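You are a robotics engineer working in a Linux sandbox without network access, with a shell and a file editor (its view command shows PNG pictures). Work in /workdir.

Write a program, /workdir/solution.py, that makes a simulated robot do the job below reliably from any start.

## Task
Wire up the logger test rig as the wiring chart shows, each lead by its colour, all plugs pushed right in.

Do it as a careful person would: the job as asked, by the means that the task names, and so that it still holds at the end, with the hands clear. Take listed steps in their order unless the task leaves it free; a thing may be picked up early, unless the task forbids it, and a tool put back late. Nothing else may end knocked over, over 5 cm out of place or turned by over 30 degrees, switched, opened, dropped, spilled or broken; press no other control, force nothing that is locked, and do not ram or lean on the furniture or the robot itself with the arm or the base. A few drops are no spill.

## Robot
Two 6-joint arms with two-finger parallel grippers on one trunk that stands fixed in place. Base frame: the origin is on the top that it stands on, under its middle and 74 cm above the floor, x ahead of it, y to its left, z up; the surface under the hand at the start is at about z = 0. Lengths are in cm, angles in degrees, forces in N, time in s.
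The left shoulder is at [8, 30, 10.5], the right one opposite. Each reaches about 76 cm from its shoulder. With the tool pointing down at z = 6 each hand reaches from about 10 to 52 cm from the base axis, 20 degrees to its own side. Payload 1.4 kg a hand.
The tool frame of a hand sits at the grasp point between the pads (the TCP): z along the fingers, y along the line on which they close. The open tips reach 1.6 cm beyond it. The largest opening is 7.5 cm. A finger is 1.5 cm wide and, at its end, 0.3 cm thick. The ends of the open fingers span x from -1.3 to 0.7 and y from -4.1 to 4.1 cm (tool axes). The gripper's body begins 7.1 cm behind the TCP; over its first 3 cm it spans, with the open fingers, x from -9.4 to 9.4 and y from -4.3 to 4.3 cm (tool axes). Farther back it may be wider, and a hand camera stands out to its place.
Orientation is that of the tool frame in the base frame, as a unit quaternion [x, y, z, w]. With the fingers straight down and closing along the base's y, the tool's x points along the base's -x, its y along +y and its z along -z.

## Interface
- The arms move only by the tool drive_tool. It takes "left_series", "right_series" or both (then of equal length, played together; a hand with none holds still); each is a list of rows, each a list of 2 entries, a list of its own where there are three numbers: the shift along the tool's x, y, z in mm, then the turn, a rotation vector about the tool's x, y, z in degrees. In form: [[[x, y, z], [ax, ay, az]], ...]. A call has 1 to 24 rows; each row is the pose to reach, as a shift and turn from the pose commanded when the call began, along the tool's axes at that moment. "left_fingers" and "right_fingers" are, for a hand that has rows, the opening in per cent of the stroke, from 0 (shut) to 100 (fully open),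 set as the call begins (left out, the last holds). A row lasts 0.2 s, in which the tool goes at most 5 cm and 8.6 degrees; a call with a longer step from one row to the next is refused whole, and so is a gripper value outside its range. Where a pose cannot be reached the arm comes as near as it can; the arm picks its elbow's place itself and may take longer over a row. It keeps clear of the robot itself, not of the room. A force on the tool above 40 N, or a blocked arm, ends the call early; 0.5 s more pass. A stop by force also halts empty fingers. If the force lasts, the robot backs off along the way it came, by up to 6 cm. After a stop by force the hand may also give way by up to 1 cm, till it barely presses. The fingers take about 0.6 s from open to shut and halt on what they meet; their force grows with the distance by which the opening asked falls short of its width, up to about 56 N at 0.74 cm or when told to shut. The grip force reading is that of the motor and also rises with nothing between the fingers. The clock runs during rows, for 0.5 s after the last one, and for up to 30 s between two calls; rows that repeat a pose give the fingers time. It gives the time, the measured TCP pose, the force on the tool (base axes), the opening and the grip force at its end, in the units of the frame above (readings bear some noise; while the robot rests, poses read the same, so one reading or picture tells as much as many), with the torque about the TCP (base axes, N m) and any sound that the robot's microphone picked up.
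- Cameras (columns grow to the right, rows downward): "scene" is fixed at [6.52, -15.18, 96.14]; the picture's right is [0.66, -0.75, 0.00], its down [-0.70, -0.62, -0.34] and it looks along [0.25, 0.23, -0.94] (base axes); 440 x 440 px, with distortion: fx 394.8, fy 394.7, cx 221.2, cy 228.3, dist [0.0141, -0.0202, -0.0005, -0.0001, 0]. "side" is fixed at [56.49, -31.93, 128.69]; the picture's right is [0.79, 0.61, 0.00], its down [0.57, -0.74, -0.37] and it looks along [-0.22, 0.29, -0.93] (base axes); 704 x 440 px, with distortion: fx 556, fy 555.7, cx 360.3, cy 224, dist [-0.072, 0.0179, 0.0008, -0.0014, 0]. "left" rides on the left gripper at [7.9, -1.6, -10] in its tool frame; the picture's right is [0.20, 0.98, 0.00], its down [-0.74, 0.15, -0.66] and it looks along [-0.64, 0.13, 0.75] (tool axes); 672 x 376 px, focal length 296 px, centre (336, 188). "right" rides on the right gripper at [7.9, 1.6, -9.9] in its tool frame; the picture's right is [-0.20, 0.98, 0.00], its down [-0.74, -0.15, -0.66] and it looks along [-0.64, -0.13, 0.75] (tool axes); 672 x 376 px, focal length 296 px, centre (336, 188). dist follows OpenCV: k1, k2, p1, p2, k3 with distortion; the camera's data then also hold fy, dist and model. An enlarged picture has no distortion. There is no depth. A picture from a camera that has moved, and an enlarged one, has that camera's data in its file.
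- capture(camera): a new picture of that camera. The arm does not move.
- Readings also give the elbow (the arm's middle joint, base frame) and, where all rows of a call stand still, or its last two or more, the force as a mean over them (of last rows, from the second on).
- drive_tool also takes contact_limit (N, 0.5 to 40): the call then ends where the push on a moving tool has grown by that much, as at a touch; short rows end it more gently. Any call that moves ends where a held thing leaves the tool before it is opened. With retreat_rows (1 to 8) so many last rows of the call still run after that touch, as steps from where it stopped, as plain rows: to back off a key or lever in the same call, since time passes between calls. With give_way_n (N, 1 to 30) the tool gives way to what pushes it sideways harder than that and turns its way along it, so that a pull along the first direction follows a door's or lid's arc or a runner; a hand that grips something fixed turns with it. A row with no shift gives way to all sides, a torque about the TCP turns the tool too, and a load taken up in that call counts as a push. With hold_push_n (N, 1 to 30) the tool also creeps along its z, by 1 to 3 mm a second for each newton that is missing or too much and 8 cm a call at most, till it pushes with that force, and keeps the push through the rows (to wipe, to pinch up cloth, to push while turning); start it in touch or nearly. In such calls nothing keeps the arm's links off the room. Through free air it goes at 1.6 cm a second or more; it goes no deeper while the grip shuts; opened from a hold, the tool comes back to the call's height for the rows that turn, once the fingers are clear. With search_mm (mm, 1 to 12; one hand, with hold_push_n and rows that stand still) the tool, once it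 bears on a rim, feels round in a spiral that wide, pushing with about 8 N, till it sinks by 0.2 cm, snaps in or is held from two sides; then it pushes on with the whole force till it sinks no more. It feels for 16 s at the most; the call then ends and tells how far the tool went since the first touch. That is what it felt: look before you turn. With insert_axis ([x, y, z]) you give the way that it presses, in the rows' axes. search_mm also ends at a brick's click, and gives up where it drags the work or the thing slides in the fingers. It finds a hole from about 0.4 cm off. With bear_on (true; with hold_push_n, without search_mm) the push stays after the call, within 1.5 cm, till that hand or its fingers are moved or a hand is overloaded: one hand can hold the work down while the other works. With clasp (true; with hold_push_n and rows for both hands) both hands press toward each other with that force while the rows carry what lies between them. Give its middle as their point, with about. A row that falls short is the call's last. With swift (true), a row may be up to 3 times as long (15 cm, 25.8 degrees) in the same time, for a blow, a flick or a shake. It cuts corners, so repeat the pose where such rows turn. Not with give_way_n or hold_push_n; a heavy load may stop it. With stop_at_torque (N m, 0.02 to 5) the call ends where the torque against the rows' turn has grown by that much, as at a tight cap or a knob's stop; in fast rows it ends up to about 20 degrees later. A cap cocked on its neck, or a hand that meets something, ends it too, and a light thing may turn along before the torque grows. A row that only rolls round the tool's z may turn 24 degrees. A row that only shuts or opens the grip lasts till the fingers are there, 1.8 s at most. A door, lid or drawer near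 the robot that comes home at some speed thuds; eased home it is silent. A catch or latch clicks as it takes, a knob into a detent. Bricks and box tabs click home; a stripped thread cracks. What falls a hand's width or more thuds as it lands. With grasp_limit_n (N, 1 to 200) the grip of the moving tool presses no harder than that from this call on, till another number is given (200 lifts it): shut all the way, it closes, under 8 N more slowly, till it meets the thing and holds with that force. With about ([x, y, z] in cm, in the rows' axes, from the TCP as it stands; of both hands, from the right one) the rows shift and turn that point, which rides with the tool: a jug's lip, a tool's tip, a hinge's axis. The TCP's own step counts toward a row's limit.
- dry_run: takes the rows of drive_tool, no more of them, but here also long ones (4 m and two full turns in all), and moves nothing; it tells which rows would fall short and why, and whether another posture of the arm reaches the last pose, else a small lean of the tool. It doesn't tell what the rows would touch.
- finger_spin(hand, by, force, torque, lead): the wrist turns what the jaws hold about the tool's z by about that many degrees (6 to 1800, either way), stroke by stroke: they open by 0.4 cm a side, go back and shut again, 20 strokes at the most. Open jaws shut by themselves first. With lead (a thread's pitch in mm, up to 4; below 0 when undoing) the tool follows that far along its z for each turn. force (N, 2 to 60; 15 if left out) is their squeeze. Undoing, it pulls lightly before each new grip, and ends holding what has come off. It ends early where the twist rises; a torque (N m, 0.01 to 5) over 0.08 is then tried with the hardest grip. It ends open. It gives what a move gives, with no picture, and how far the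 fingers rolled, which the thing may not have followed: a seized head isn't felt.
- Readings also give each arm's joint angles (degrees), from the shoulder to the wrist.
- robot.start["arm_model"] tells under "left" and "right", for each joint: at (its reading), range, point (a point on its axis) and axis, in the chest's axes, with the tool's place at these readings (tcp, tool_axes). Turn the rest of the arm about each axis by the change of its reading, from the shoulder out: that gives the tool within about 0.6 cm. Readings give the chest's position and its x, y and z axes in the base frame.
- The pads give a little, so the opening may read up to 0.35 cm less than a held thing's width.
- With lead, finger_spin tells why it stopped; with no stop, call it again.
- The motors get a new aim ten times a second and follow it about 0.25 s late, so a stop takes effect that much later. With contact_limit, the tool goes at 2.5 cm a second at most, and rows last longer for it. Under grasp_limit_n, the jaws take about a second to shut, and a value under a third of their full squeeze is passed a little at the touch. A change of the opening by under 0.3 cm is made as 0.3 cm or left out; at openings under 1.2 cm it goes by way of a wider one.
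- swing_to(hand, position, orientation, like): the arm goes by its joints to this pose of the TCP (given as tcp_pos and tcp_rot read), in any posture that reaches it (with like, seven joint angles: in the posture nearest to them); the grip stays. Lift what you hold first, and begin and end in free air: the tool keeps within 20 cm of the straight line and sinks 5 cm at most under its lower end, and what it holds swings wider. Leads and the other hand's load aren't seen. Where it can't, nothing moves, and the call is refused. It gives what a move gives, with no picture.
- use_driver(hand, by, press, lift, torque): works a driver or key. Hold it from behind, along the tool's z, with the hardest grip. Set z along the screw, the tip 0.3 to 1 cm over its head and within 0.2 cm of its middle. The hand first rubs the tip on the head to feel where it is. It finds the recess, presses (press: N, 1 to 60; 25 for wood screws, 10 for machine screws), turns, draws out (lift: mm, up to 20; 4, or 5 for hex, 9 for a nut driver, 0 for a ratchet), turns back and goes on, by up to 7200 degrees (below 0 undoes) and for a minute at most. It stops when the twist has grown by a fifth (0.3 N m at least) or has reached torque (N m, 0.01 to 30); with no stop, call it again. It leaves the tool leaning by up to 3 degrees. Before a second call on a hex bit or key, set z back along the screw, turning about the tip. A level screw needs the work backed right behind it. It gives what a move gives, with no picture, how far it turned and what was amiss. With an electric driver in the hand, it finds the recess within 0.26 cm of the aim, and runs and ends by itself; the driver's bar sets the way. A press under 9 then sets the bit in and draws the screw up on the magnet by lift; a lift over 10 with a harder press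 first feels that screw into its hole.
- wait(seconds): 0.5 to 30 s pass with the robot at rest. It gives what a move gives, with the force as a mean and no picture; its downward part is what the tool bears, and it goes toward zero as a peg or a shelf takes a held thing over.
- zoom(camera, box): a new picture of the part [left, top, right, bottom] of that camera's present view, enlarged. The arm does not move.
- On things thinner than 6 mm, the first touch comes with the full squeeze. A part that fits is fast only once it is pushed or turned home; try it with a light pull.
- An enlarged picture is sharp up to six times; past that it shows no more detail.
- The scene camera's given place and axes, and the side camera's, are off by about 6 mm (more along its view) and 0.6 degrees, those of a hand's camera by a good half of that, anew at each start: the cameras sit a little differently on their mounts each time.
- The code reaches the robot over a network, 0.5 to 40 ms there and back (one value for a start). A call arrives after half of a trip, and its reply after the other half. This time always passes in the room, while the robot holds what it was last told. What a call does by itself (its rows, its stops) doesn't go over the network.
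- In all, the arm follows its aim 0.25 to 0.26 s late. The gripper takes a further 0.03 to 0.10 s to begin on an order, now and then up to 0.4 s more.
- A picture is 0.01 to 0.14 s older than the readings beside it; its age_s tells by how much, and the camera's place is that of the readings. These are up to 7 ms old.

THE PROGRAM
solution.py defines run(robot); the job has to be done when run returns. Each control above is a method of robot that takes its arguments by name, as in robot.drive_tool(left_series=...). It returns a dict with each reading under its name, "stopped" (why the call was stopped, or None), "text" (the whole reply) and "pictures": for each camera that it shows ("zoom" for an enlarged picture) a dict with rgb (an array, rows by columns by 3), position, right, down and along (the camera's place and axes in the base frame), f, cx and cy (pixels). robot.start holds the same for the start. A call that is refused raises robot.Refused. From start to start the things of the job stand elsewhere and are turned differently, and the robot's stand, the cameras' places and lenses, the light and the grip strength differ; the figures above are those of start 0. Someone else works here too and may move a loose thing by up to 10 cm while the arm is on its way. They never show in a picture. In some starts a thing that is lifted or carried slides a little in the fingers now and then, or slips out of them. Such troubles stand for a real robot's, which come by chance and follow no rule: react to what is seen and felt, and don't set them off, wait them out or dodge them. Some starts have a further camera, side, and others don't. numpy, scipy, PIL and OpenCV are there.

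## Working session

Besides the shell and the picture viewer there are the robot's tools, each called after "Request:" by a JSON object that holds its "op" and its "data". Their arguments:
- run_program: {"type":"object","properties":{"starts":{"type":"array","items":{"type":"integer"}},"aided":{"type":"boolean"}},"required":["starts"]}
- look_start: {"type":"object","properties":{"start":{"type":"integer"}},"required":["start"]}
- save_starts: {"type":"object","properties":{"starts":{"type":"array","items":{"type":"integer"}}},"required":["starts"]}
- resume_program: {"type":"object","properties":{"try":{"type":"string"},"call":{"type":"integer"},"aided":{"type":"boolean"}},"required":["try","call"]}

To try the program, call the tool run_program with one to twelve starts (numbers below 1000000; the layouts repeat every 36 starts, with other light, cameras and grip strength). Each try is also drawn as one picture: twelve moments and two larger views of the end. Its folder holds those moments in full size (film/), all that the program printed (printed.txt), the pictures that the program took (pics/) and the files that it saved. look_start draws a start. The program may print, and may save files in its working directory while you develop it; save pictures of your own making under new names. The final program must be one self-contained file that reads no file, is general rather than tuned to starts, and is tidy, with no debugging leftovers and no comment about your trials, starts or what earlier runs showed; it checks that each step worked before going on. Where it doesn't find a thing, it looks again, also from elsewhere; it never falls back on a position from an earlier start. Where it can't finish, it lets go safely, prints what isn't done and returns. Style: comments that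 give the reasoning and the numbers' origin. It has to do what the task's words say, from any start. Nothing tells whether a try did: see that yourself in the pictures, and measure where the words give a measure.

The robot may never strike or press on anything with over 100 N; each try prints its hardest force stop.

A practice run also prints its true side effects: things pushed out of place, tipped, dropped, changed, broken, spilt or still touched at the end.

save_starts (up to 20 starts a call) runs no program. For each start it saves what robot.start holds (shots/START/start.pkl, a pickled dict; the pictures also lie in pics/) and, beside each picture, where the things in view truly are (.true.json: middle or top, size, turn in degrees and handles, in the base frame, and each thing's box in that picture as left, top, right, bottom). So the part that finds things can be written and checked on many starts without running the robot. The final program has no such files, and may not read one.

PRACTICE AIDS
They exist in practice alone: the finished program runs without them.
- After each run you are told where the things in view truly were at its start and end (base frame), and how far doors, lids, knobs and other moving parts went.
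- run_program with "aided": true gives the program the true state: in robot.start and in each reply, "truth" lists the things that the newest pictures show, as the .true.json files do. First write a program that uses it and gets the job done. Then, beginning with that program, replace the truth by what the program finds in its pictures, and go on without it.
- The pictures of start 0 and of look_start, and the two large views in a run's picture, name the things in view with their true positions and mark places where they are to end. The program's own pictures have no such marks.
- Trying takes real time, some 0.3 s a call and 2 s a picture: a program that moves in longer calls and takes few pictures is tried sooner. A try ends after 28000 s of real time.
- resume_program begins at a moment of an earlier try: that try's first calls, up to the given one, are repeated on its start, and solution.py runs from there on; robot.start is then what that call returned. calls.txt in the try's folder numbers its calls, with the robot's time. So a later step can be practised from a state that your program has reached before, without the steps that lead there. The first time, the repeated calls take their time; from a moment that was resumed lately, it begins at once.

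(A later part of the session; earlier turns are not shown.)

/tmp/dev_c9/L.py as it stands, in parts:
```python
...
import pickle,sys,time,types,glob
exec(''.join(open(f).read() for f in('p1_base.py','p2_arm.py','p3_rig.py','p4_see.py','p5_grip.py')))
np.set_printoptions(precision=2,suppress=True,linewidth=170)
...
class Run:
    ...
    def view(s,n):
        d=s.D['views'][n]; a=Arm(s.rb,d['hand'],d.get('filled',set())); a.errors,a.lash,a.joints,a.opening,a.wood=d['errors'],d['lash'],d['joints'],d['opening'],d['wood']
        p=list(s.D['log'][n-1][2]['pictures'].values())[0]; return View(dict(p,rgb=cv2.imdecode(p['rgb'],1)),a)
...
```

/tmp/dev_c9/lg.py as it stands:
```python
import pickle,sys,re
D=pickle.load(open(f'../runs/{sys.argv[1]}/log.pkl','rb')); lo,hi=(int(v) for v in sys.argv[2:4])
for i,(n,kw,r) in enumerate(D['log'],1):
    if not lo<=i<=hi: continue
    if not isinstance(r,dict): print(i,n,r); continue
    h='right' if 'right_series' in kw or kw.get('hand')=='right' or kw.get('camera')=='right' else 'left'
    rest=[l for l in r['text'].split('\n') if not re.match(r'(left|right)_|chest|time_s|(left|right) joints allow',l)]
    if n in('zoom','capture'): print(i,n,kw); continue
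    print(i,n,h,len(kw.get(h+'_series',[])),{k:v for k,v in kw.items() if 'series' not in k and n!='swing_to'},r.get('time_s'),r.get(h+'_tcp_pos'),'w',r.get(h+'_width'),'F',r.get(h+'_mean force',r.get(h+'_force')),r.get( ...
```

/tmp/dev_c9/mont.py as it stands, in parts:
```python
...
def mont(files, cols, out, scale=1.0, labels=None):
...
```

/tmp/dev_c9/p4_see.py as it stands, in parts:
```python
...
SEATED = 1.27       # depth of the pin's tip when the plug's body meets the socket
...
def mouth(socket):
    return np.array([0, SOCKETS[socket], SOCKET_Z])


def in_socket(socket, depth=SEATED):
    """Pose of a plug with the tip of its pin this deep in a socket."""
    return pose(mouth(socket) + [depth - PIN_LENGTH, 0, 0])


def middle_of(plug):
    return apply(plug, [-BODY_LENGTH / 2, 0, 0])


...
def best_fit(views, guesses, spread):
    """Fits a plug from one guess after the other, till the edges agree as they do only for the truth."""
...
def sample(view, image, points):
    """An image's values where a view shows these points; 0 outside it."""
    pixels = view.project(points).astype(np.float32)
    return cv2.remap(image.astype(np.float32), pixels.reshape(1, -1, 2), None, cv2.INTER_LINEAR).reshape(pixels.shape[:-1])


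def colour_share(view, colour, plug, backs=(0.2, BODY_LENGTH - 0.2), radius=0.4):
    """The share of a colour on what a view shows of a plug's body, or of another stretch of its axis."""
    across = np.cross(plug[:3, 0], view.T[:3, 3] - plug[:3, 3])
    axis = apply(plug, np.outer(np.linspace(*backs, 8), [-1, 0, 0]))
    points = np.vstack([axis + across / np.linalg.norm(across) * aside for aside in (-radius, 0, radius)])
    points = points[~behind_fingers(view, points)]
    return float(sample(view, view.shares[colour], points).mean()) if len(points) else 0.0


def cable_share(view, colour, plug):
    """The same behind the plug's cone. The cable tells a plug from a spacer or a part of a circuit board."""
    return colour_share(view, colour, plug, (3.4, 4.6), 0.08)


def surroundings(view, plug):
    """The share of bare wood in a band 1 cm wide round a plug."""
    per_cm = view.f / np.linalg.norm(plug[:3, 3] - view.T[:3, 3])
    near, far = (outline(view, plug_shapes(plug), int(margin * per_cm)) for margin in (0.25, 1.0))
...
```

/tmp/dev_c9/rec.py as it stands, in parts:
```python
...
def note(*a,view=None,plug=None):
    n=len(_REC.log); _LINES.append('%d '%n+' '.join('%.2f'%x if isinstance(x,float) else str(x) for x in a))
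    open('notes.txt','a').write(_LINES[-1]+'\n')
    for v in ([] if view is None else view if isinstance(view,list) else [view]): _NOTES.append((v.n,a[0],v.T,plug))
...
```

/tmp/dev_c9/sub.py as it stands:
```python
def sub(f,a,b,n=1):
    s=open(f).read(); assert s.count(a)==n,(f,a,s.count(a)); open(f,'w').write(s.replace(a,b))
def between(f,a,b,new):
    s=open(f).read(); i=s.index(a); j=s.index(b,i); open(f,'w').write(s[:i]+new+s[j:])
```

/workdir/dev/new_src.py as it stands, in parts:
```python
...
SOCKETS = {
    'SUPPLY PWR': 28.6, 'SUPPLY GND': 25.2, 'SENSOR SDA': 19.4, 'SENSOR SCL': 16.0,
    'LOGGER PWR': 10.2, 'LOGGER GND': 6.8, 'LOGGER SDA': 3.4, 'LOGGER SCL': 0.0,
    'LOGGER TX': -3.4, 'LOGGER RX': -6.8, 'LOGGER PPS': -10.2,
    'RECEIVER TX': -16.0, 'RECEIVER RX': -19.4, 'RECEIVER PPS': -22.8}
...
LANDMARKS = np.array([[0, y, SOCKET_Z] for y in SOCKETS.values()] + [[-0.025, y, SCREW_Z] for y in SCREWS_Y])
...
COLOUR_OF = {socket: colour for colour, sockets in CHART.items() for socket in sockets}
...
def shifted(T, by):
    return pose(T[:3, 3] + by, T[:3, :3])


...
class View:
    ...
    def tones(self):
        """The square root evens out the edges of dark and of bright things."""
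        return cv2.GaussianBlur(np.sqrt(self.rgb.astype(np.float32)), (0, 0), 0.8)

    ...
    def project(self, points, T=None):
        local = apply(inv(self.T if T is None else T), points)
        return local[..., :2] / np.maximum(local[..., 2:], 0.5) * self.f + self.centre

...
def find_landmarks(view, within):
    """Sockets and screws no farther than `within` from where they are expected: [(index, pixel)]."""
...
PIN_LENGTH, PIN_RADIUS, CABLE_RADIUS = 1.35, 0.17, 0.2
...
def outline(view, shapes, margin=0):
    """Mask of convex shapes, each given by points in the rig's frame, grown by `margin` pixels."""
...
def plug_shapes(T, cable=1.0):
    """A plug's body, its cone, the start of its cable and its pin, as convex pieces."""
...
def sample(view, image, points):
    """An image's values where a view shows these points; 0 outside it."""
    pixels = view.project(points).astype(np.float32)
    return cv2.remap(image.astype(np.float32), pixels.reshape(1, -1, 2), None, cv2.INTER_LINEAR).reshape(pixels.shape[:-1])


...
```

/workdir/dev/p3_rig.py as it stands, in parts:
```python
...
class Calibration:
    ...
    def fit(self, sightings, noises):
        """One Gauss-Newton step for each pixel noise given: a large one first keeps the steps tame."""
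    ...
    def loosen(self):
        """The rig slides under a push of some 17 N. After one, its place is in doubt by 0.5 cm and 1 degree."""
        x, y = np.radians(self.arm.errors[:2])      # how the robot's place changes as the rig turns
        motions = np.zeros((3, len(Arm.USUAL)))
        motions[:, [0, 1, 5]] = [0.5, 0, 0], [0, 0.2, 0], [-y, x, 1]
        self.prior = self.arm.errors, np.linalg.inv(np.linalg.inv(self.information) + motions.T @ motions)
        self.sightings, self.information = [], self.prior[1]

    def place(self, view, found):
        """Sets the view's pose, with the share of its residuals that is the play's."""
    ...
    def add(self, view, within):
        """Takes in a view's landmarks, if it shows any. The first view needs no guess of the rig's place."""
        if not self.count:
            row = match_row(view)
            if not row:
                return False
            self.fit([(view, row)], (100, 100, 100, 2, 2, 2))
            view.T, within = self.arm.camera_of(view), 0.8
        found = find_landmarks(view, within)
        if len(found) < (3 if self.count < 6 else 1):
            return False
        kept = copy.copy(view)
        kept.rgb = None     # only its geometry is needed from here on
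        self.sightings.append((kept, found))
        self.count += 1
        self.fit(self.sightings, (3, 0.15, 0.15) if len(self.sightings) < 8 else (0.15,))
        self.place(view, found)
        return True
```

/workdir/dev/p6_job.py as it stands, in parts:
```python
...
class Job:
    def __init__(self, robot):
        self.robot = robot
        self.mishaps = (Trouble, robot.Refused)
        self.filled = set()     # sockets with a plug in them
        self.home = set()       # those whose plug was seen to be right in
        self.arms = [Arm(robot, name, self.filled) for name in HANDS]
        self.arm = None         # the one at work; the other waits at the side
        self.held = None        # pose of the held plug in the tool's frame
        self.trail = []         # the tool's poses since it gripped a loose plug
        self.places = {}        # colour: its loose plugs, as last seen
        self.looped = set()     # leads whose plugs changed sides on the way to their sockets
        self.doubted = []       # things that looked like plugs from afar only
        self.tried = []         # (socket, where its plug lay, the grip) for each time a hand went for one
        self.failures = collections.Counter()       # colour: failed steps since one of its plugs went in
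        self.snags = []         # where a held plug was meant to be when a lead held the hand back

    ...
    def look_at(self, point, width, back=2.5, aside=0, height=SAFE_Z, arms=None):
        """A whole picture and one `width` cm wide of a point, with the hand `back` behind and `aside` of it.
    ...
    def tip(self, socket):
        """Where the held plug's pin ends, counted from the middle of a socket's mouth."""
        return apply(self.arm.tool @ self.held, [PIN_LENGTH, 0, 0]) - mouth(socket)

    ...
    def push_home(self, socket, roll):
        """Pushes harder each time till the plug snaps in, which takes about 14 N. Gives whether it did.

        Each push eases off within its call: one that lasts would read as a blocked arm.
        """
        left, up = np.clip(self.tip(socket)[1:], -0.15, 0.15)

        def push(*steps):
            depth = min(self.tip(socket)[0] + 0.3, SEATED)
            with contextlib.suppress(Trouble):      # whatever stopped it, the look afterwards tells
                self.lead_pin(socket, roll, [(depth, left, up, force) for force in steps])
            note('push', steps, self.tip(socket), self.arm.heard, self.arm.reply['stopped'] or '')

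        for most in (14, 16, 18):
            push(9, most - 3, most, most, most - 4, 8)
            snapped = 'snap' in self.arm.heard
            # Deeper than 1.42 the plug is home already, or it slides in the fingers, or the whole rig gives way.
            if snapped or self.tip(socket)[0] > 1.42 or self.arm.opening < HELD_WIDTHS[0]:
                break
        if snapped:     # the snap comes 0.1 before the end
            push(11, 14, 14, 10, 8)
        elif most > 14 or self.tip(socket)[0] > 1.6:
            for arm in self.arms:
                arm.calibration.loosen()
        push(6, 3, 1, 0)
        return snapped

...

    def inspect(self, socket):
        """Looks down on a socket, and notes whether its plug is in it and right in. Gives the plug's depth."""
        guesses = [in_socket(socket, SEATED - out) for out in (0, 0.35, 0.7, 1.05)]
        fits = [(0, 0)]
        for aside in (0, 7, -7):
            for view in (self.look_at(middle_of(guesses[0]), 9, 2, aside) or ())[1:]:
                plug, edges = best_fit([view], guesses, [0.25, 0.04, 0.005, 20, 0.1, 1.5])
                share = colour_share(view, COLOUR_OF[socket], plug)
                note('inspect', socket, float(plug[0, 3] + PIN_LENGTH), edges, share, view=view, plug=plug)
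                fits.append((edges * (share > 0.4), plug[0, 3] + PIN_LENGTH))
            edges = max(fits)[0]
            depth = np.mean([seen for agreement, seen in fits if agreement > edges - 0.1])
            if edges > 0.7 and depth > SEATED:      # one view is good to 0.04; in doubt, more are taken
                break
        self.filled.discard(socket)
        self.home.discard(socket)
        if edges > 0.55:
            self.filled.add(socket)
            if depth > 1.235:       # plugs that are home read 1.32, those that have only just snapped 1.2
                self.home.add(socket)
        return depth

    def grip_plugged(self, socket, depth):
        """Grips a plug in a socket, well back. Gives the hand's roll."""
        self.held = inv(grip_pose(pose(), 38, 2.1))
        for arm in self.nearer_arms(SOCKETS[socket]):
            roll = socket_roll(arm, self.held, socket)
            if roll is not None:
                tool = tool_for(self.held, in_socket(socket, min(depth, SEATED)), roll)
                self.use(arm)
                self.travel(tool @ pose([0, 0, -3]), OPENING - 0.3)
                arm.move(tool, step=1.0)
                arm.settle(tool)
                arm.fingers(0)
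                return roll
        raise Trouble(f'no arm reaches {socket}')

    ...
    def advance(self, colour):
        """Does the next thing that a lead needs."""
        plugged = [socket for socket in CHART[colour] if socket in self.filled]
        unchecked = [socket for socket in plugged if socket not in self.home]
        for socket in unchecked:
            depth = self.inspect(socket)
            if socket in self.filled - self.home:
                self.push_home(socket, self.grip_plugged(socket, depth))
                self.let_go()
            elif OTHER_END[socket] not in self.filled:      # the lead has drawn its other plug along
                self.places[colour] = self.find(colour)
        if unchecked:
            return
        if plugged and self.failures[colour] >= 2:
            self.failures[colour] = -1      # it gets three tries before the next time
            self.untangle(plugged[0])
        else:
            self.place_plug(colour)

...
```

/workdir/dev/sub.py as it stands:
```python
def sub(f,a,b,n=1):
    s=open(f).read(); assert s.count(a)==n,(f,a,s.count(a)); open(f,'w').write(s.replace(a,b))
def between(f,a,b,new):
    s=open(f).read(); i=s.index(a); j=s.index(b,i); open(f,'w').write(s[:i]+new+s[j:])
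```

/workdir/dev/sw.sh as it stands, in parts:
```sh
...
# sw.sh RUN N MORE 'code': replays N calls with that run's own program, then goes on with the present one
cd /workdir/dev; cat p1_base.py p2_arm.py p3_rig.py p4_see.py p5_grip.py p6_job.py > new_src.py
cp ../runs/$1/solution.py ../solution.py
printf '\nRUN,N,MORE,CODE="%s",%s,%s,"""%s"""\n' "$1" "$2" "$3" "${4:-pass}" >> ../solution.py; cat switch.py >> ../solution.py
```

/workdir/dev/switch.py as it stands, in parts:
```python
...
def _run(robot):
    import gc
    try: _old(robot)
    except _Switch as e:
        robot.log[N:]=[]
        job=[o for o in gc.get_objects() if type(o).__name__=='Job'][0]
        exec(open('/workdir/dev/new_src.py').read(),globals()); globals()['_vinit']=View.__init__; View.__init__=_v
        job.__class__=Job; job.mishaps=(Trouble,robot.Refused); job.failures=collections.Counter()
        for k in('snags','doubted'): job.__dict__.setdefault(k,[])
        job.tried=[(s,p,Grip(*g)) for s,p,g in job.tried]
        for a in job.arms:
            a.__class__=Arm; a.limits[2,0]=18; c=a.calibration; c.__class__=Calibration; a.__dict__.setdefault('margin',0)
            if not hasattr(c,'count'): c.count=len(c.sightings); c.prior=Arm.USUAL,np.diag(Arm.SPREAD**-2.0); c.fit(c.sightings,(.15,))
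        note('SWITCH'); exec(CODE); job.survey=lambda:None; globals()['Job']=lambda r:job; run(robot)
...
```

View /workdir/dev/v/a.png

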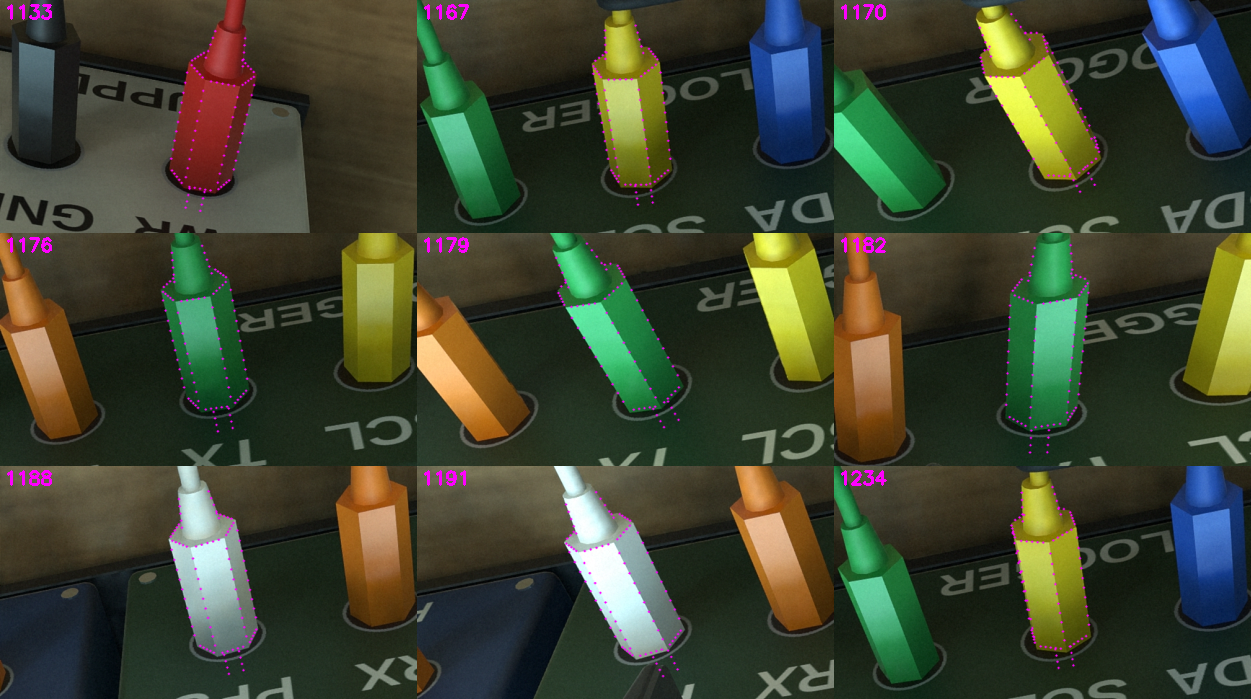

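```bash
cd /workdir/dev; cat > t_rim.py <<'E'
from L import *
def depth_in_socket(view, plug):
    angles = np.radians(np.arange(0, 360, 10))
    circle = np.c_[np.zeros(36), np.cos(angles), np.sin(angles)]
    depths = np.arange(0.2, 1.7, 0.01)
    middles = plug[:3, 3] + np.outer(PIN_LENGTH - depths, [1, 0, 0])
    rim, disc = (middles[:, None] + radius * circle for radius in (0.825, 0.735))
    free = ~outline(view, plug_shapes(plug), 3)
    grey = view.tones.mean(axis=-1)
    s=(sample(view, grey, rim) - sample(view, grey, disc)) * (sample(view, free, disc)*sample(view, free, rim))
    s=s.mean(axis=1)
    return depths[s.argmax()], s.max()
out=[]
for name in sys.argv[1:]:
  for d in sorted(glob.glob('../runs/'+name)):
    R=Run(d.split('/')[-1]); lines={int(l.split()[0]):l.split() for l in open(d+'/notes.txt') if ' inspect ' in l}
    rows=[]
    for n,tag,T,p in R.notes:
        if tag!='inspect': continue
        l=lines[n]; e,sh=float(l[5]),float(l[6])
        if e<.55 or sh<.4: continue
        v=R.view(n); v.T=T; dd,s=depth_in_socket(v,p); rows.append((n,float(l[4]),dd,s,e)); out.append((d,n,l[2]+' '+l[3],float(l[4]),dd,s,e))
    r=np.array(rows); print(d[-12:],len(r),'abs',np.percentile(r[:,1],[0,10,50,90,100]),'rel',np.percentile(r[:,2],[0,10,50,90,100]),'min score %.2f'%r[:,3].min())
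pickle.dump(out,open('rim.pkl','wb'))
E
time python3 t_rim.py '043_start*'
```

```text
043_start145 30 abs [1.25 1.29 1.32 1.35 1.39] rel [1.27 1.29 1.3  1.31 1.32] min score 1.34
043_start148 78 abs [1.19 1.23 1.31 1.34 1.35] rel [1.19 1.22 1.3  1.32 1.32] min score 1.28
043_start151 57 abs [1.1  1.24 1.31 1.36 1.46] rel [1.12 1.27 1.3  1.32 1.33] min score 1.20
043_start154 34 abs [1.2  1.26 1.31 1.33 1.35] rel [1.27 1.28 1.3  1.31 1.34] min score 1.23
043_start157 31 abs [1.25 1.27 1.32 1.34 1.35] rel [1.28 1.29 1.31 1.32 1.32] min score 1.11
043_start161 100 abs [0.93 1.21 1.28 1.33 1.36] rel [0.2  1.2  1.28 1.32 1.33] min score 0.29
043_start166 28 abs [1.28 1.29 1.32 1.35 1.35] rel [1.28 1.29 1.3  1.32 1.33] min score 1.32
043_start170 33 abs [1.22 1.26 1.32 1.35 1.36] rel [1.27 1.28 1.3  1.32 1.32] min score 1.31
043_start173 29 abs [1.26 1.3  1.32 1.34 1.37] rel [1.28 1.28 1.3  1.32 1.32] min score 1.22
043_start176 32 abs [1.21 1.27 1.32 1.33 1.34] rel [1.28 1.29 1.3  1.32 1.33] min score 1.40
043_start179 29 abs [1.27 1.28 1.32 1.34 1.36] rel [1.26 1.27 1.31 1.32 1.33] min score 1.28
043_start187 31 abs [1.22 1.28 1.32 1.34 1.37] rel [1.28 1.28 1.31 1.32 1.32] min score 1.20
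real	0m11.264s
user	0m10.209s
sys	0m0.693s
```

```bash
cd /workdir/dev; python3 - <<'E'
import pickle
for d,n,s,a,r,sc,e in pickle.load(open('rim.pkl','rb')):
    if r<1.26: print(d[-8:],n,s,'abs %.2f rel %.2f score %.2f edges %.2f'%(a,r,sc,e))
E
grep -E "^(79|8[0-9]|9[0-9]|10[0-9]|11[0-9]|12[0-2])[0-9] (plan|push|inspect)" ../runs/043_start148/notes.txt | sed -e 's/  */ /g' | cut -c1-80 | grep -A6 -E "plan (LOGGER PWR|SUPPLY PWR|LOGGER RX)"
```

```text
start148 1237 SUPPLY PWR abs 1.26 rel 1.22 score 1.95 edges 0.83
start148 1240 SUPPLY PWR abs 1.27 rel 1.22 score 2.15 edges 0.81
start148 1243 SUPPLY PWR abs 1.23 rel 1.24 score 1.88 edges 0.81
start148 1255 LOGGER PWR abs 1.20 rel 1.22 score 1.88 edges 0.78
start148 1258 LOGGER PWR abs 1.19 rel 1.19 score 2.33 edges 0.81
start148 1261 LOGGER PWR abs 1.19 rel 1.21 score 2.04 edges 0.77
start148 1299 LOGGER PWR abs 1.23 rel 1.21 score 1.94 edges 0.77
start148 1302 LOGGER PWR abs 1.22 rel 1.19 score 2.23 edges 0.82
start148 1305 LOGGER PWR abs 1.23 rel 1.21 score 1.74 edges 0.79
start148 1320 SUPPLY PWR abs 1.19 rel 1.21 score 1.89 edges 0.82
start148 1323 SUPPLY PWR abs 1.24 rel 1.23 score 2.18 edges 0.81
start148 1326 SUPPLY PWR abs 1.23 rel 1.25 score 1.85 edges 0.80
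start148 1370 SUPPLY PWR abs 1.25 rel 1.22 score 1.92 edges 0.83
start148 1373 SUPPLY PWR abs 1.26 rel 1.23 score 2.13 edges 0.82
start148 1376 SUPPLY PWR abs 1.23 rel 1.24 score 1.74 edges 0.85
start148 1379 SUPPLY PWR abs 1.24 rel 1.21 score 1.97 edges 0.82
start148 1382 SUPPLY PWR abs 1.26 rel 1.22 score 2.06 edges 0.82
start148 1385 SUPPLY PWR abs 1.24 rel 1.23 score 1.53 edges 0.87
start151 826 LOGGER TX abs 1.14 rel 1.14 score 1.81 edges 0.79
start151 829 LOGGER TX abs 1.16 rel 1.13 score 2.26 edges 0.82
start151 832 LOGGER TX abs 1.10 rel 1.12 score 2.33 edges 0.79
start161 1154 LOGGER GND abs 1.23 rel 1.22 score 0.76 edges 0.77
start161 1157 LOGGER GND abs 1.24 rel 1.21 score 1.28 edges 0.71
start161 1167 LOGGER SCL abs 1.23 rel 1.25 score 0.72 edges 0.81
start161 1170 LOGGER SCL abs 0.97 rel 0.21 score 0.38 edges 0.79
start161 1207 LOGGER GND abs 1.23 rel 1.23 score 0.71 edges 0.77
start161 1210 LOGGER GND abs 1.27 rel 1.20 score 1.83 edges 0.71
start161 1213 LOGGER GND abs 1.25 rel 0.27 score 0.53 edges 0.66
start161 1220 LOGGER SCL abs 1.25 rel 0.20 score 0.29 edges 0.79
start161 1223 LOGGER SCL abs 1.14 rel 0.46 score 0.48 edges 0.78
start161 1234 LOGGER SCL abs 1.18 rel 1.23 score 0.78 edges 0.75
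start161 1237 LOGGER SCL abs 1.20 rel 0.20 score 0.36 edges 0.76
start161 1240 LOGGER SCL abs 1.22 rel 1.21 score 1.03 edges 0.74
start161 1251 LOGGER SCL abs 1.23 rel 1.25 score 0.82 edges 0.79
start161 1254 LOGGER SCL abs 1.21 rel 0.20 score 0.31 edges 0.78
start161 1257 LOGGER SCL abs 1.27 rel 1.23 score 1.02 edges 0.75
start161 1273 SUPPLY GND abs 1.28 rel 1.25 score 2.30 edges 0.79
start161 1288 LOGGER GND abs 1.21 rel 1.20 score 1.56 edges 0.77
start161 1291 LOGGER GND abs 1.25 rel 1.21 score 1.62 edges 0.71
start161 1304 LOGGER SCL abs 1.22 rel 0.20 score 0.40 edges 0.79
start161 1307 LOGGER SCL abs 1.20 rel 1.21 score 1.12 edges 0.76
start161 1338 LOGGER GND abs 1.26 rel 1.21 score 0.84 edges 0.78
start161 1341 LOGGER GND abs 1.21 rel 1.21 score 1.22 edges 0.70
start161 1351 LOGGER SCL abs 1.21 rel 0.22 score 0.41 edges 0.77
start161 1354 LOGGER SCL abs 1.22 rel 1.22 score 1.09 edges 0.76
start161 1365 LOGGER SCL abs 1.27 rel 1.25 score 0.83 edges 0.81
start161 1371 LOGGER SCL abs 1.24 rel 1.24 score 1.16 edges 0.77
start161 1390 LOGGER GND abs 1.19 rel 0.27 score 0.53 edges 0.76
start161 1393 LOGGER GND abs 1.25 rel 1.21 score 1.47 edges 0.68
start161 1403 LOGGER SCL abs 1.28 rel 1.24 score 0.72 edges 0.81
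981 plan LOGGER RX right plugging [35. 1.8 0. 0. 2.6] 0 cost 0.00 0.00
1007 push (9, 11, 14, 14, 10, 8) [ 0.94 -0.02 0.14] 
1008 push (9, 13, 16, 16, 12, 8) [ 1.34 -0.01 0.14] snap 
1009 push (11, 14, 14, 10, 8) [ 1.34 -0.04 0.15] 
1010 push (6, 3, 1, 0) [1.15 0.04 0.08] 
1015 inspect LOGGER RX 1.32 0.82 1.00
1030 plan LOGGER PPS right plugging [35. 1.8 0. 16. 2.05] 0 cost 0.64 1.43
```

```bash
cd /workdir/dev; python3 L.py 043_start148 2 0.95 1378,1396,1402,1408; grep -E " (plan|lag|TROUBLE|untangle)" ../runs/043_start148/notes.txt | sed -e 's/  */ /g' | cut -c1-70 | tail -42
```

```text
47 plan LOGGER GND left plugging [35. 1.8 0. 0. 2.6] 0 cost 0.00 0.00
108 plan LOGGER SCL left plugging [35. 1.8 0. -8. 2.6] 6 cost 0.10 0.1
162 plan SENSOR SCL left plugging [35. 1.8 0. 0. 2.6] 12 cost 0.00 0.0
210 plan SUPPLY GND left plugging [35. 1.8 15. 16. 3.12] 0 cost 0.55 2
232 TROUBLE black stopped in row 3 (left hand): the held thing left th
249 plan SUPPLY GND left cable [ 35. 6.2 -22. 0. 2.8] 0 cost 2.09 6.16
258 TROUBLE black the fingers did not close on the plug alone
275 untangle LOGGER GND -16 1
362 plan SUPPLY PWR left plugging [ 35. 1.8 0. -16. 2.05] 0 cost 1.54 
418 plan LOGGER PWR left plugging [42. 1.8 0. 0. 2.6] 0 cost 0.10 0.45
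472 plan SENSOR SDA left plugging [35. 2.1 0. -8. 2.6] 2 cost 0.20 0.7
525 plan LOGGER SDA left plugging [42. 2.1 0. -8. 2.6] -6 cost 2.35 3.
538 lag 1.04 [-14.66 26.78 2.32]
539 lag 1.78 [-15.07 28.1 4.07]
540 lag 2.74 [-15.49 29.43 5.82]
540 TROUBLE blue a lead has caught
558 plan LOGGER SDA left body [20. 1.2 0. 14. 2.05] -8 cost 2.51 3.05
569 lag 1.53 [-16.71 17.52 2.44]
570 lag 1.55 [-16.71 17.52 1.99]
587 plan LOGGER SDA left plugging [35. 1.8 0. 16. 2.6] -6 cost 2.53 2.
600 lag 0.98 [-12.78 21.53 9.45]
607 lag 1.46 [-7.62 9.8 8.83]
608 lag 2.88 [-6.68 7.62 8.85]
609 lag 1.26 [-7.62 9.8 8.83]
621 lag 1.61 [-5.06 11.98 13.81]
622 lag 2.74 [-4.12 9.8 13.83]
622 TROUBLE blue a lead has caught
641 untangle SENSOR SDA -16 1
736 plan SUPPLY GND right body [ 35. 2.2 0. -14. 2.6] 0 cost 3.80 2.55
772 plan SUPPLY GND right body [20. 2.2 0. 0. 2.05] 0 cost 2.45 0.36
822 plan LOGGER SDA left plugging [42. 1.8 0. 0. 2.6] -2 cost 2.21 2.5
877 plan SUPPLY GND left plugging [ 35. 1.8 -15. -16. 2.57] 0 cost 1.2
927 plan RECEIVER TX right plugging [35. 1.8 0. 0. 2.6] 0 cost 0.00 0.
981 plan LOGGER RX right plugging [35. 1.8 0. 0. 2.6] 0 cost 0.00 0.00
1030 plan LOGGER PPS right plugging [35. 1.8 0. 16. 2.05] 0 cost 0.64 
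1083 plan RECEIVER PPS right plugging [35. 1.8 0. 0. 2.6] 0 cost 0.00 
1137 plan RECEIVER RX right plugging [35. 1.8 0. 0. 2.6] -2 cost 0.00 
1191 plan LOGGER TX right plugging [35. 1.8 0. 0. 2.6] 0 cost 0.00 0.0
```

View /workdir/dev/v/a.png

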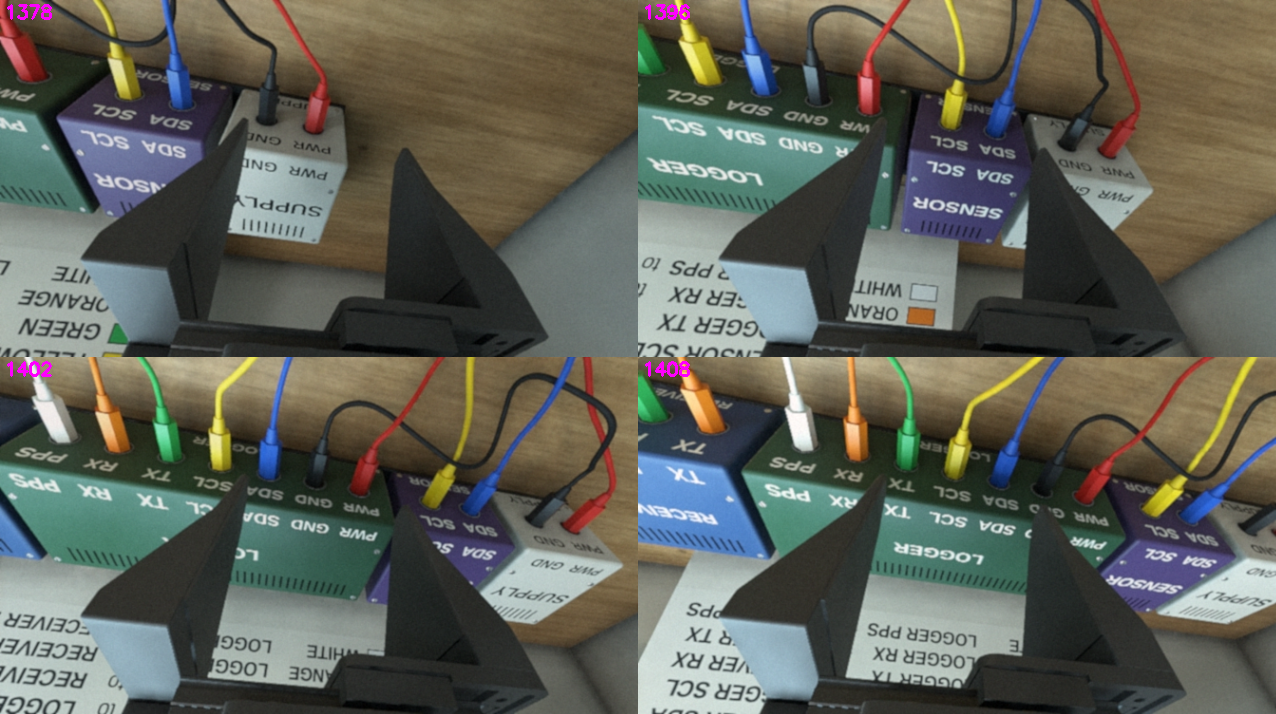

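```bash
cd /workdir/dev; cat > t_x.py <<'E'
from L import *
R=Run('043_start161'); ims=[];N=[]
for n in R.calls:
    if 1062<=n<=1200 and R.D['log'][n-1][0]=='capture':
        v=R.view(n); f=find_landmarks(v,1.0); d=R.D['views'][n]
        print(n,d['hand'],d['errors'][[0,1,5]],[(i,np.round(p-v.project(LANDMARKS[i]),1).tolist()) for i,p in f])
        if n in(1169,1175):
            im=cv2.resize(v.rgb[...,::-1],None,fx=2,fy=2)
            for i,p in f: cv2.circle(im,(int(p[0]*2),int(p[1]*2)),14,(255,0,255),1)
            ims.append(im[:380]);N.append(n)
mont(ims,1,'v/a.png',.9,N)
E
python3 t_x.py | cut -c1-170
```

```text
1070 left [-39.44   2.83  -2.07] [(15, [-0.3, -0.8]), (16, [-0.4, -0.7])]
1073 left [-39.42   3.02  -2.28] [(15, [-0.6, 0.5]), (16, [-0.9, 0.5])]
1076 left [-39.43   3.01  -2.24] [(15, [0.7, 0.8]), (16, [0.9, 1.0])]
1079 left [-39.47   3.04  -2.33] [(4, [-0.5, 0.2]), (14, [-0.4, 0.3]), (16, [-0.5, 0.1])]
1082 left [-39.45   2.97  -2.22] [(14, [0.8, 0.8]), (15, [0.4, 1.3])]
1085 left [-39.48   3.02  -2.31] [(4, [-0.4, -0.1]), (16, [-0.8, 0.3])]
1088 left [-39.48   3.02  -2.3 ] [(15, [1.1, 0.2])]
1091 left [-39.49   3.    -2.3 ] [(4, [-0.1, -1.1]), (15, [-0.5, -0.3]), (16, [0.0, -1.0])]
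1116 left [-39.47   2.98  -2.26] [(14, [0.0, 0.3]), (15, [0.6, 0.1]), (16, [0.5, 0.2])]
1129 left [-39.46   2.9   -2.16] [(15, [-0.5, -0.3]), (16, [0.3, -0.1])]
1132 left [-39.45   2.87  -2.11] [(14, [-0.8, 1.3])]
1135 left [-39.45   2.85  -2.07] []
1138 left [-39.45   2.85  -2.07] [(14, [1.2, 0.4])]
1141 left [-39.45   2.84  -2.07] [(14, [0.1, -0.0]), (16, [-0.1, -0.2])]
1144 left [-39.44   2.81  -2.04] [(14, [1.1, 0.4]), (15, [1.0, 0.4]), (16, [0.6, 1.2])]
1147 left [-39.45   2.81  -2.05] [(15, [0.6, -0.1]), (16, [0.7, -0.2])]
1150 left [-39.44   2.81  -2.04] [(15, [0.7, -0.0]), (16, [0.5, 0.2])]
1153 left [-39.44   2.81  -2.05] [(15, [0.3, -0.2])]
1156 left [-39.44   2.81  -2.05] [(15, [-1.1, -0.1]), (16, [-0.6, -0.3])]
1159 left [-39.44   2.8   -2.04] [(15, [-0.5, 1.3]), (18, [0.5, 2.5])]
1162 left [-39.45   2.82  -2.07] []
1166 right [-39.73   2.84  -1.69] [(15, [-0.2, 0.2])]
1169 right [-39.74   2.84  -1.68] [(15, [-0.2, 1.0]), (16, [-0.0, 1.5])]
1172 right [-39.95   3.46  -2.57] []
1175 right [-39.95   3.46  -2.57] []
1178 right [-39.95   3.46  -2.57] [(15, [-1.1, 0.7])]
1181 right [-39.96   3.47  -2.56] [(17, [0.1, -6.0]), (18, [-0.9, -5.9])]
1184 right [-39.76   2.77  -1.59] [(18, [-0.5, 0.0])]
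1187 right [-39.76   2.76  -1.57] [(17, [0.5, 1.0]), (18, [0.5, 1.0])]
1190 right [-39.77   2.8   -1.63] []
1193 right [-39.77   2.8   -1.63] [(17, [0.9, -1.3]), (18, [0.9, -1.1])]
1196 right [-39.76   2.78  -1.62] [(17, [-1.0, -2.4]), (18, [-1.5, -1.7])]
1199 right [-39.75   2.76  -1.57] [(17, [0.4, 0.1]), (18, [0.3, 0.2])]
```

```bash
cd /workdir/dev; python3 - <<'E'
from sub import *
sub('p4_see.py','''    pixels = view.project(points).astype(np.float32)
    return cv2.remap(image.astype(np.float32), pixels.reshape(1, -1, 2), None, cv2.INTER_LINEAR).reshape(pixels.shape[:-1])
''','''    pixels = view.project(points).astype(np.float32)
    values = cv2.remap(image.astype(np.float32), pixels.reshape(-1, *pixels.shape[-2:]), None, cv2.INTER_LINEAR)
    return values.reshape(pixels.shape[:-1])


def rim_shift(view, socket):
    """How far a socket lies from where a close view expects it, going by its bright rim; zero if that is hidden.

    Part of the rim shows round a plug, so the plug's depth can be measured against it.
    """
    angles = np.radians(np.arange(0, 360, 8))
    circle = np.c_[0 * angles, np.cos(angles), np.sin(angles)]
    covered = outline(view, plug_shapes(in_socket(socket)), 3)
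    circle = circle[sample(view, covered, mouth(socket) + 0.735 * circle) == 0]
    shifts = np.array(list(itertools.product(np.arange(-0.6, 0.6, 0.01), np.arange(-0.4, 0.4, 0.02), [0])))
    rim, disc = (sample(view, view.tones.mean(axis=-1), mouth(socket) + shifts[:, None] + radius * circle)
                 for radius in (0.825, 0.735))
    contrasts = np.tanh((rim - disc) / 2).mean(axis=1)       # the plug's own bright edges count no more than the rim
    rim_shift.score = contrasts.max()
    return shifts[contrasts.argmax()] * (contrasts.max() > 0.3)
''')
E
cat > t_rim.py <<'E'
from L import *
out=[]
for name in sys.argv[1:]:
  for d in sorted(glob.glob('../runs/'+name)):
    R=Run(d.split('/')[-1]); lines={int(l.split()[0]):l.split() for l in open(d+'/notes.txt') if ' inspect ' in l}
    rows=[]
    for n,tag,T,p in R.notes:
        if tag!='inspect': continue
        l=lines[n]; socket=l[2]+' '+l[3]
        v=R.view(n); v.T=T; sl=rim_shift(v,socket); v.T=shifted(T,-sl)
        plug,e=best_fit([v],[in_socket(socket, SEATED - o) for o in (0, 0.35, 0.7, 1.05)],[0.25, 0.05, 0.005, 20, 0.1, 2.5])
        sh=colour_share(v,COLOUR_OF[socket],plug); dd=plug[0,3]+PIN_LENGTH
        out.append((d,n,socket,float(l[4]),float(l[5]),dd,e,sh,rim_shift.score,sl))
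        if e>.55 and sh>.4: rows.append((n,float(l[4]),dd,rim_shift.score,e,*sl[:2]))
    r=np.array(rows); print(d[-12:],len(r),'rel',np.percentile(r[:,2],[0,10,50,90,100]),'score',np.percentile(r[:,3],[0,50]),'edges',np.percentile(r[:,4],[0,10]),'dx',np.percentile(r[:,5],[0,100]),'dy',np.percentile(r[:,6],[0,100]))
pickle.dump(out,open('rim.pkl','wb'))
E
time python3 t_rim.py '043_start*' '035_start*'
```

```text
043_start145 30 rel [1.27 1.29 1.31 1.32 1.33] score [0.96 0.98] edges [0.74 0.75] dx [-0.05  0.08] dy [-0.04  0.04]
043_start148 78 rel [1.19 1.22 1.3  1.32 1.33] score [0.8  0.97] edges [0.71 0.76] dx [-0.08  0.05] dy [-0.12  0.08]
043_start151 58 rel [1.11 1.26 1.3  1.32 1.34] score [0.94 0.97] edges [0.76 0.77] dx [-0.12  0.14] dy [-0.1   0.08]
043_start154 34 rel [1.27 1.29 1.3  1.32 1.34] score [0.93 0.97] edges [0.76 0.78] dx [-0.11  0.04] dy [-0.06  0.04]
043_start157 31 rel [1.28 1.29 1.31 1.32 1.33] score [0.94 0.98] edges [0.75 0.78] dx [-0.07  0.05] dy [-0.06  0.04]
043_start161 101 rel [1.2  1.21 1.28 1.32 1.34] score [0.84 0.97] edges [0.68 0.75] dx [-0.37  0.06] dy [-0.1   0.16]
043_start166 28 rel [1.27 1.28 1.32 1.33 1.33] score [0.94 0.98] edges [0.75 0.76] dx [-0.02  0.06] dy [-0.04  0.08]
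043_start170 33 rel [1.27 1.28 1.3  1.33 1.33] score [0.94 0.98] edges [0.73 0.76] dx [-0.07  0.08] dy [-0.04  0.06]
043_start173 29 rel [1.28 1.28 1.3  1.32 1.33] score [0.94 0.96] edges [0.73 0.74] dx [-0.04  0.08] dy [-0.04  0.04]
043_start176 32 rel [1.28 1.29 1.31 1.33 1.34] score [0.94 0.97] edges [0.74 0.75] dx [-0.09  0.03] dy [-0.1   0.04]
043_start179 29 rel [1.25 1.28 1.31 1.32 1.33] score [0.96 0.97] edges [0.74 0.76] dx [-0.04  0.06] dy [-0.04  0.04]
043_start187 31 rel [1.27 1.29 1.31 1.33 1.33] score [0.94 0.97] edges [0.7  0.75] dx [-0.07  0.07] dy [-0.04  0.04]
035_start109 53 rel [1.19 1.23 1.3  1.32 1.33] score [0.95 0.97] edges [0.73 0.76] dx [-0.08  0.04] dy [-0.04  0.04]
035_start113 30 rel [1.24 1.29 1.31 1.33 1.34] score [0.95 0.97] edges [0.75 0.78] dx [-0.11  0.1 ] dy [-0.04  0.04]
035_start115 33 rel [1.21 1.26 1.3  1.32 1.33] score [0.86 0.98] edges [0.7  0.75] dx [-0.05  0.06] dy [-0.08  0.04]
035_start118 32 rel [1.28 1.28 1.31 1.32 1.33] score [0.95 0.97] edges [0.75 0.78] dx [-0.06  0.05] dy [-0.04  0.02]
035_start121 29 rel [1.25 1.29 1.31 1.32 1.33] score [0.94 0.98] edges [0.75 0.77] dx [-0.01  0.05] dy [-0.04  0.2 ]
035_start125 28 rel [1.26 1.28 1.31 1.33 1.33] score [0.94 0.98] edges [0.74 0.75] dx [-0.02  0.04] dy [-0.1   0.06]
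035_start130 30 rel [1.28 1.29 1.31 1.33 1.33] score [0.94 0.96] edges [0.69 0.72] dx [-0.08  0.05] dy [-0.06  0.04]
035_start132 34 rel [1.23 1.28 1.3  1.32 1.33] score [0.95 0.97] edges [0.68 0.76] dx [-0.05  0.04] dy [-0.04  0.06]
035_start135 31 rel [1.29 1.29 1.31 1.33 1.33] score [0.8  0.98] edges [0.76 0.77] dx [-0.05  0.04] dy [-0.02  0.02]
035_start139 28 rel [1.27 1.28 1.3  1.32 1.32] score [0.96 0.98] edges [0.75 0.77] dx [-0.02  0.06] dy [-0.04  0.04]
035_start140 28 rel [1.26 1.28 1.31 1.32 1.33] score [0.96 0.98] edges [0.76 0.77] dx [-0.02  0.03] dy [-0.02  0.02]
/035_start79 47 rel [0.97 0.98 1.28 1.32 1.34] score [0.89 0.98] edges [0.72 0.76] dx [-0.6   0.36] dy [-0.4   0.06]
real	2m33.588s
user	2m25.384s
sys	0m2.612s
```

```bash
cd /workdir/dev; python3 - <<'E'
from sub import *
sub('p4_see.py','''    rim_shift.score = contrasts.max()
    return shifts[contrasts.argmax()] * (contrasts.max() > 0.3)
''','''    return shifts[contrasts.argmax()] if contrasts.max() > 0.6 else None       # a rim scores 0.8 or more
''')
sub('p4_see.py','going by its bright rim; zero if that is hidden.','going by its bright rim; None if that is hidden.')
sub('p3_rig.py','''        kept = copy.copy(view)
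        kept.rgb = None     # only its geometry is needed from here on
        self.sightings.append((kept, found))
        self.count += 1
        self.fit(self.sightings, (3, 0.15, 0.15) if len(self.sightings) < 8 else (0.15,))
        self.place(view, found)
        return True''','''        self.keep(view, found)
        self.place(view, found)
        return True

    def keep(self, view, found):
        kept = copy.copy(view)
        kept.rgb = None     # only its geometry is needed from here on
        self.sightings.append((kept, found))
        self.count += 1
        self.fit(self.sightings, (3, 0.15, 0.15) if len(self.sightings) < 8 else (0.15,))''')
sub('p3_rig.py','''"""The rig slides under a push of some 17 N. After one, its place is in doubt by 0.5 cm and 1 degree."""''',
 '''"""Puts the rig's place in doubt by 0.3 cm and 0.5 degrees, and keeps what is known of the arm."""''')
sub('p3_rig.py','[0.5, 0, 0], [0, 0.2, 0], [-y, x, 1]','[0.3, 0, 0], [0, 0.1, 0], 0.5 * np.array([-y, x, 1])')
sub('p6_job.py','''        elif most > 14 or self.tip(socket)[0] > 1.6:
            for arm in self.arms:
                arm.calibration.loosen()
''','')
between('p6_job.py','    def inspect(self, socket):','    def grip_plugged','''    def close_view(self, socket, aside):
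        """An enlarged picture of a socket from above, its place set right by the socket's rim; or None."""
        views = self.look_at(middle_of(in_socket(socket)), 9, 2, aside)
        if not views:
            return None
        whole, view = views
        shift = rim_shift(view, socket)
        if shift is not None:
            if abs(shift[0]) > 0.2:     # twice the usual error: the rig has slid, as it may from 16 N on
                note('slid', socket, shift)
                for arm in self.arms:
                    arm.calibration.loosen()
            self.arm.calibration.keep(whole, [(list(SOCKETS).index(socket), whole.project(mouth(socket) + shift))])
            view.T = shifted(view.T, -shift)
        return view

    def inspect(self, socket):
        """Looks down on a socket, and notes whether its plug is in it and right in. Gives the plug's depth."""
        guesses = [in_socket(socket, SEATED - out) for out in (0, 0.35, 0.7, 1.05)]
        fits, edges, depth = [], 0, 0
        for view in filter(None, (self.close_view(socket, aside) for aside in (0, 7, -7))):
            plug, edges = best_fit([view], guesses, [0.25, 0.05, 0.005, 20, 0.1, 2.5])
            share = colour_share(view, COLOUR_OF[socket], plug)
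            note('inspect', socket, float(plug[0, 3] + PIN_LENGTH), edges, share, view=view, plug=plug)
            fits.append((edges * (share > 0.4), plug[0, 3] + PIN_LENGTH))
            edges = max(fits)[0]
            depth = np.mean([seen for agreement, seen in fits if agreement > edges - 0.1])
            if edges > 0.7 and depth > SEATED:      # one view is good to 0.02; in doubt, more are taken
                break
        self.filled.discard(socket)
        self.home.discard(socket)
        if edges > 0.55:
            self.filled.add(socket)
            # Plugs that are right in read 1.30, those at their catch 1.21. A taut lead keeps them there.
            if depth > (1.255 if self.pushes[socket] < 2 else 1.17):
                self.home.add(socket)
        return depth

''')
sub('p6_job.py','''                self.push_home(socket, self.grip_plugged(socket, depth))
''','''                self.pushes[socket] += 1
                self.push_home(socket, self.grip_plugged(socket, depth))
''')
sub('p6_job.py','''        self.snags = [] ''','''        self.pushes = collections.Counter()         # socket: how often its plug had to be pushed once more
        self.snags = [] ''')
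sub('switch.py',"job.failures=collections.Counter()","job.failures=collections.Counter(); job.pushes=collections.Counter()")
E
grep -n "def close_view" -B6 -A3 p6_job.py | head -20; cat sub.py; awk '$1>=545 && $1<=915' ../runs/043_start187/notes.txt | grep -v -E " (way|tap|in|push|grip|room|inspect) " | sed -e 's/  */ /g; s/\[ /[/g; s/ \]/]/g' | cut -c1-125; python3 lg.py 043_start187 1 1216 | grep -i "force on" | cut -c1-170
```

```text
393-            depth = self.lead_pin(socket, roll, pulls + [(-1.6, 0, 0, 0)] * 2)[0]
394-            note('pull', most, float(depth), self.arm.heard, self.arm.opening)
395-            if depth < -0.5:
396-                return
397-        raise Trouble('the plug does not come out')
398-
399:    def close_view(self, socket, aside):
400-        """An enlarged picture of a socket from above, its place set right by the socket's rim; or None."""
401-        views = self.look_at(middle_of(in_socket(socket)), 9, 2, aside)
402-        if not views:
def sub(f,a,b,n=1):
    s=open(f).read(); assert s.count(a)==n,(f,a,s.count(a)); open(f,'w').write(s.replace(a,b))
def between(f,a,b,new):
    s=open(f).read(); i=s.index(a); j=s.index(b,i); open(f,'w').write(s[:i]+new+s[j:])
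546 find yellow [(1.49, [-2.8, 3.8]), (1.23, [-5.4, 7.2]), (1.02, [-11.0, 18.6]), (1.01, [-13.0, 14.0])]
558 study yellow [-3.55 4.96 0.66] -60.91 -0.01 0.90 1.00
558 plan LOGGER SCL left body [20. 2.2 0. 28. 2.05] 4 cost 2.97 5.25
562 perch 0.80 1.00 [-0.01 0.27 0.01 0.9 0.73 0.57]
568 TROUBLE yellow something holds the hand off
573 find yellow [(1.4, [-2.7, 4.3]), (1.1, [-11.4, 14.2]), (1.1, [-6.2, 18.0]), (1.04, [-10.8, 18.5])]
585 study yellow [-3.44 5.37 0.66] -59.06 -0.02 0.90 1.00
585 plan LOGGER SCL left cable [35. 6.2 0. 12. 1.4] 2 cost 3.79 5.90
589 perch 0.45 0.81 [-0.02 -0.06 0.03 1.97 -3.77 7.86]
599 closed 0.00 [0.22 -0.26 -0.11] [0.08 0.39 0.17 0.72 -0.1 0.16]
599 TROUBLE yellow the fingers did not close on the plug alone
614 untangle SENSOR SCL -19 1
615 pull 5 -1.17 pop 1.22
630 lag 0.78 [-9.64 16. 39.18]
631 lag 0.93 [-9.91 16. 41.55]
632 lag 0.81 [-10.18 16. 43.91]
685 find yellow [(0.82, [-6.8, 19.2]), (0.81, [-12.2, 20.4]), (0.74, [-18.4, 20.6])]
688 find yellow [(1.14, [-6.6, 17.4]), (1.12, [-2.5, 16.0]), (0.86, [-9.0, 17.3]), (0.82, [-6.8, 19.2])]
691 find yellow [(1.13, [-2.3, 16.4]), (1.0, [-6.5, 17.1]), (0.86, [-6.4, 17.3]), (0.83, [-9.2, 17.3])]
694 find yellow [(1.13, [-2.3, 16.4]), (1.0, [-6.5, 17.1]), (0.86, [-6.4, 17.3]), (0.83, [-9.2, 17.3])]
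706 study yellow [-3.58 16.55 0.6] -8.80 0.01 0.00 0.62
706 TROUBLE yellow the plug was not where it had been seen
709 find yellow [(0.89, [-12.8, 19.5]), (0.8, [-1.9, 17.6]), (0.78, [-6.6, 18.1])]
712 find yellow [(1.1, [-6.4, 17.1]), (0.96, [-2.2, 16.2]), (0.89, [-12.8, 19.5]), (0.84, [-6.7, 16.6])]
724 study yellow [-5.2 16.81 0.59] 165.85 0.02 0.00 1.00
724 TROUBLE yellow the plug was not where it had been seen
727 find yellow [(0.8, [-6.1, 18.1]), (0.79, [-2.0, 17.7]), (0.71, [-13.0, 19.8])]
730 find yellow [(0.94, [-1.8, 16.2]), (0.84, [-9.4, 17.3]), (0.83, [-5.8, 16.3]), (0.8, [-6.1, 18.1])]
733 find yellow [(1.14, [-1.8, 20.1]), (1.0, [-9.9, 19.4]), (0.94, [-1.8, 16.2]), (0.84, [-9.4, 17.3])]
745 study yellow [-3.08 20.14 0.6] -0.28 0.00 0.00 0.00
745 TROUBLE yellow the plug was not where it had been seen
748 find blue [(1.54, [-5.1, 36.1])]
760 study blue [-6.01 35.29 0.58] 42.96 0.02 0.62 1.00
760 plan LOGGER SDA left plugging [35. 1.8 0. 0. 2.6] 0 cost 0.00 0.00
764 perch 0.98 1.00 [-0.03 -0.06 0.05 -3.1 -1.99 -0.93]
768 closed 1.22 [-0.02 0.07 -0.11] 0
818 untangle SENSOR SCL -19 1
819 pull 5 -1.29 pop 1.22
891 find yellow [(1.07, [-7.2, 18.6]), (0.84, [-19.6, 18.8]), (0.74, [-13.0, 20.0]), (0.7, [-17.7, 20.2])]
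894 find yellow [(1.07, [-7.2, 18.6]), (0.98, [-6.6, 17.0]), (0.92, [-14.2, 19.2]), (0.89, [-17.6, 20.5])]
897 find yellow [(1.43, [-19.9, 1.4]), (1.07, [-7.2, 18.6]), (0.98, [-6.6, 17.0]), (0.92, [-14.2, 19.2])]
900 find yellow [(1.02, [-7.2, 18.4]), (0.88, [-6.5, 17.6]), (0.87, [-19.6, 18.5]), (0.81, [-1.9, 17.9])]
903 find yellow [(1.02, [-7.2, 18.4]), (0.92, [-6.7, 16.3]), (0.88, [-6.5, 17.6]), (0.87, [-19.6, 18.5])]
906 find yellow [(1.54, [-19.9, 1.4]), (1.05, [-6.8, 20.0]), (1.02, [-7.2, 18.4]), (0.92, [-6.7, 16.3])]
984 drive_tool left 3 {'left_fingers': 0.0, 'grasp_limit_n': 200} 1032.7 [30.99, -7.41, 3.23] w 0.0 F [-1.99, 2.41, 7.81]  stopped in row 1 (left hand): the force on the 
```

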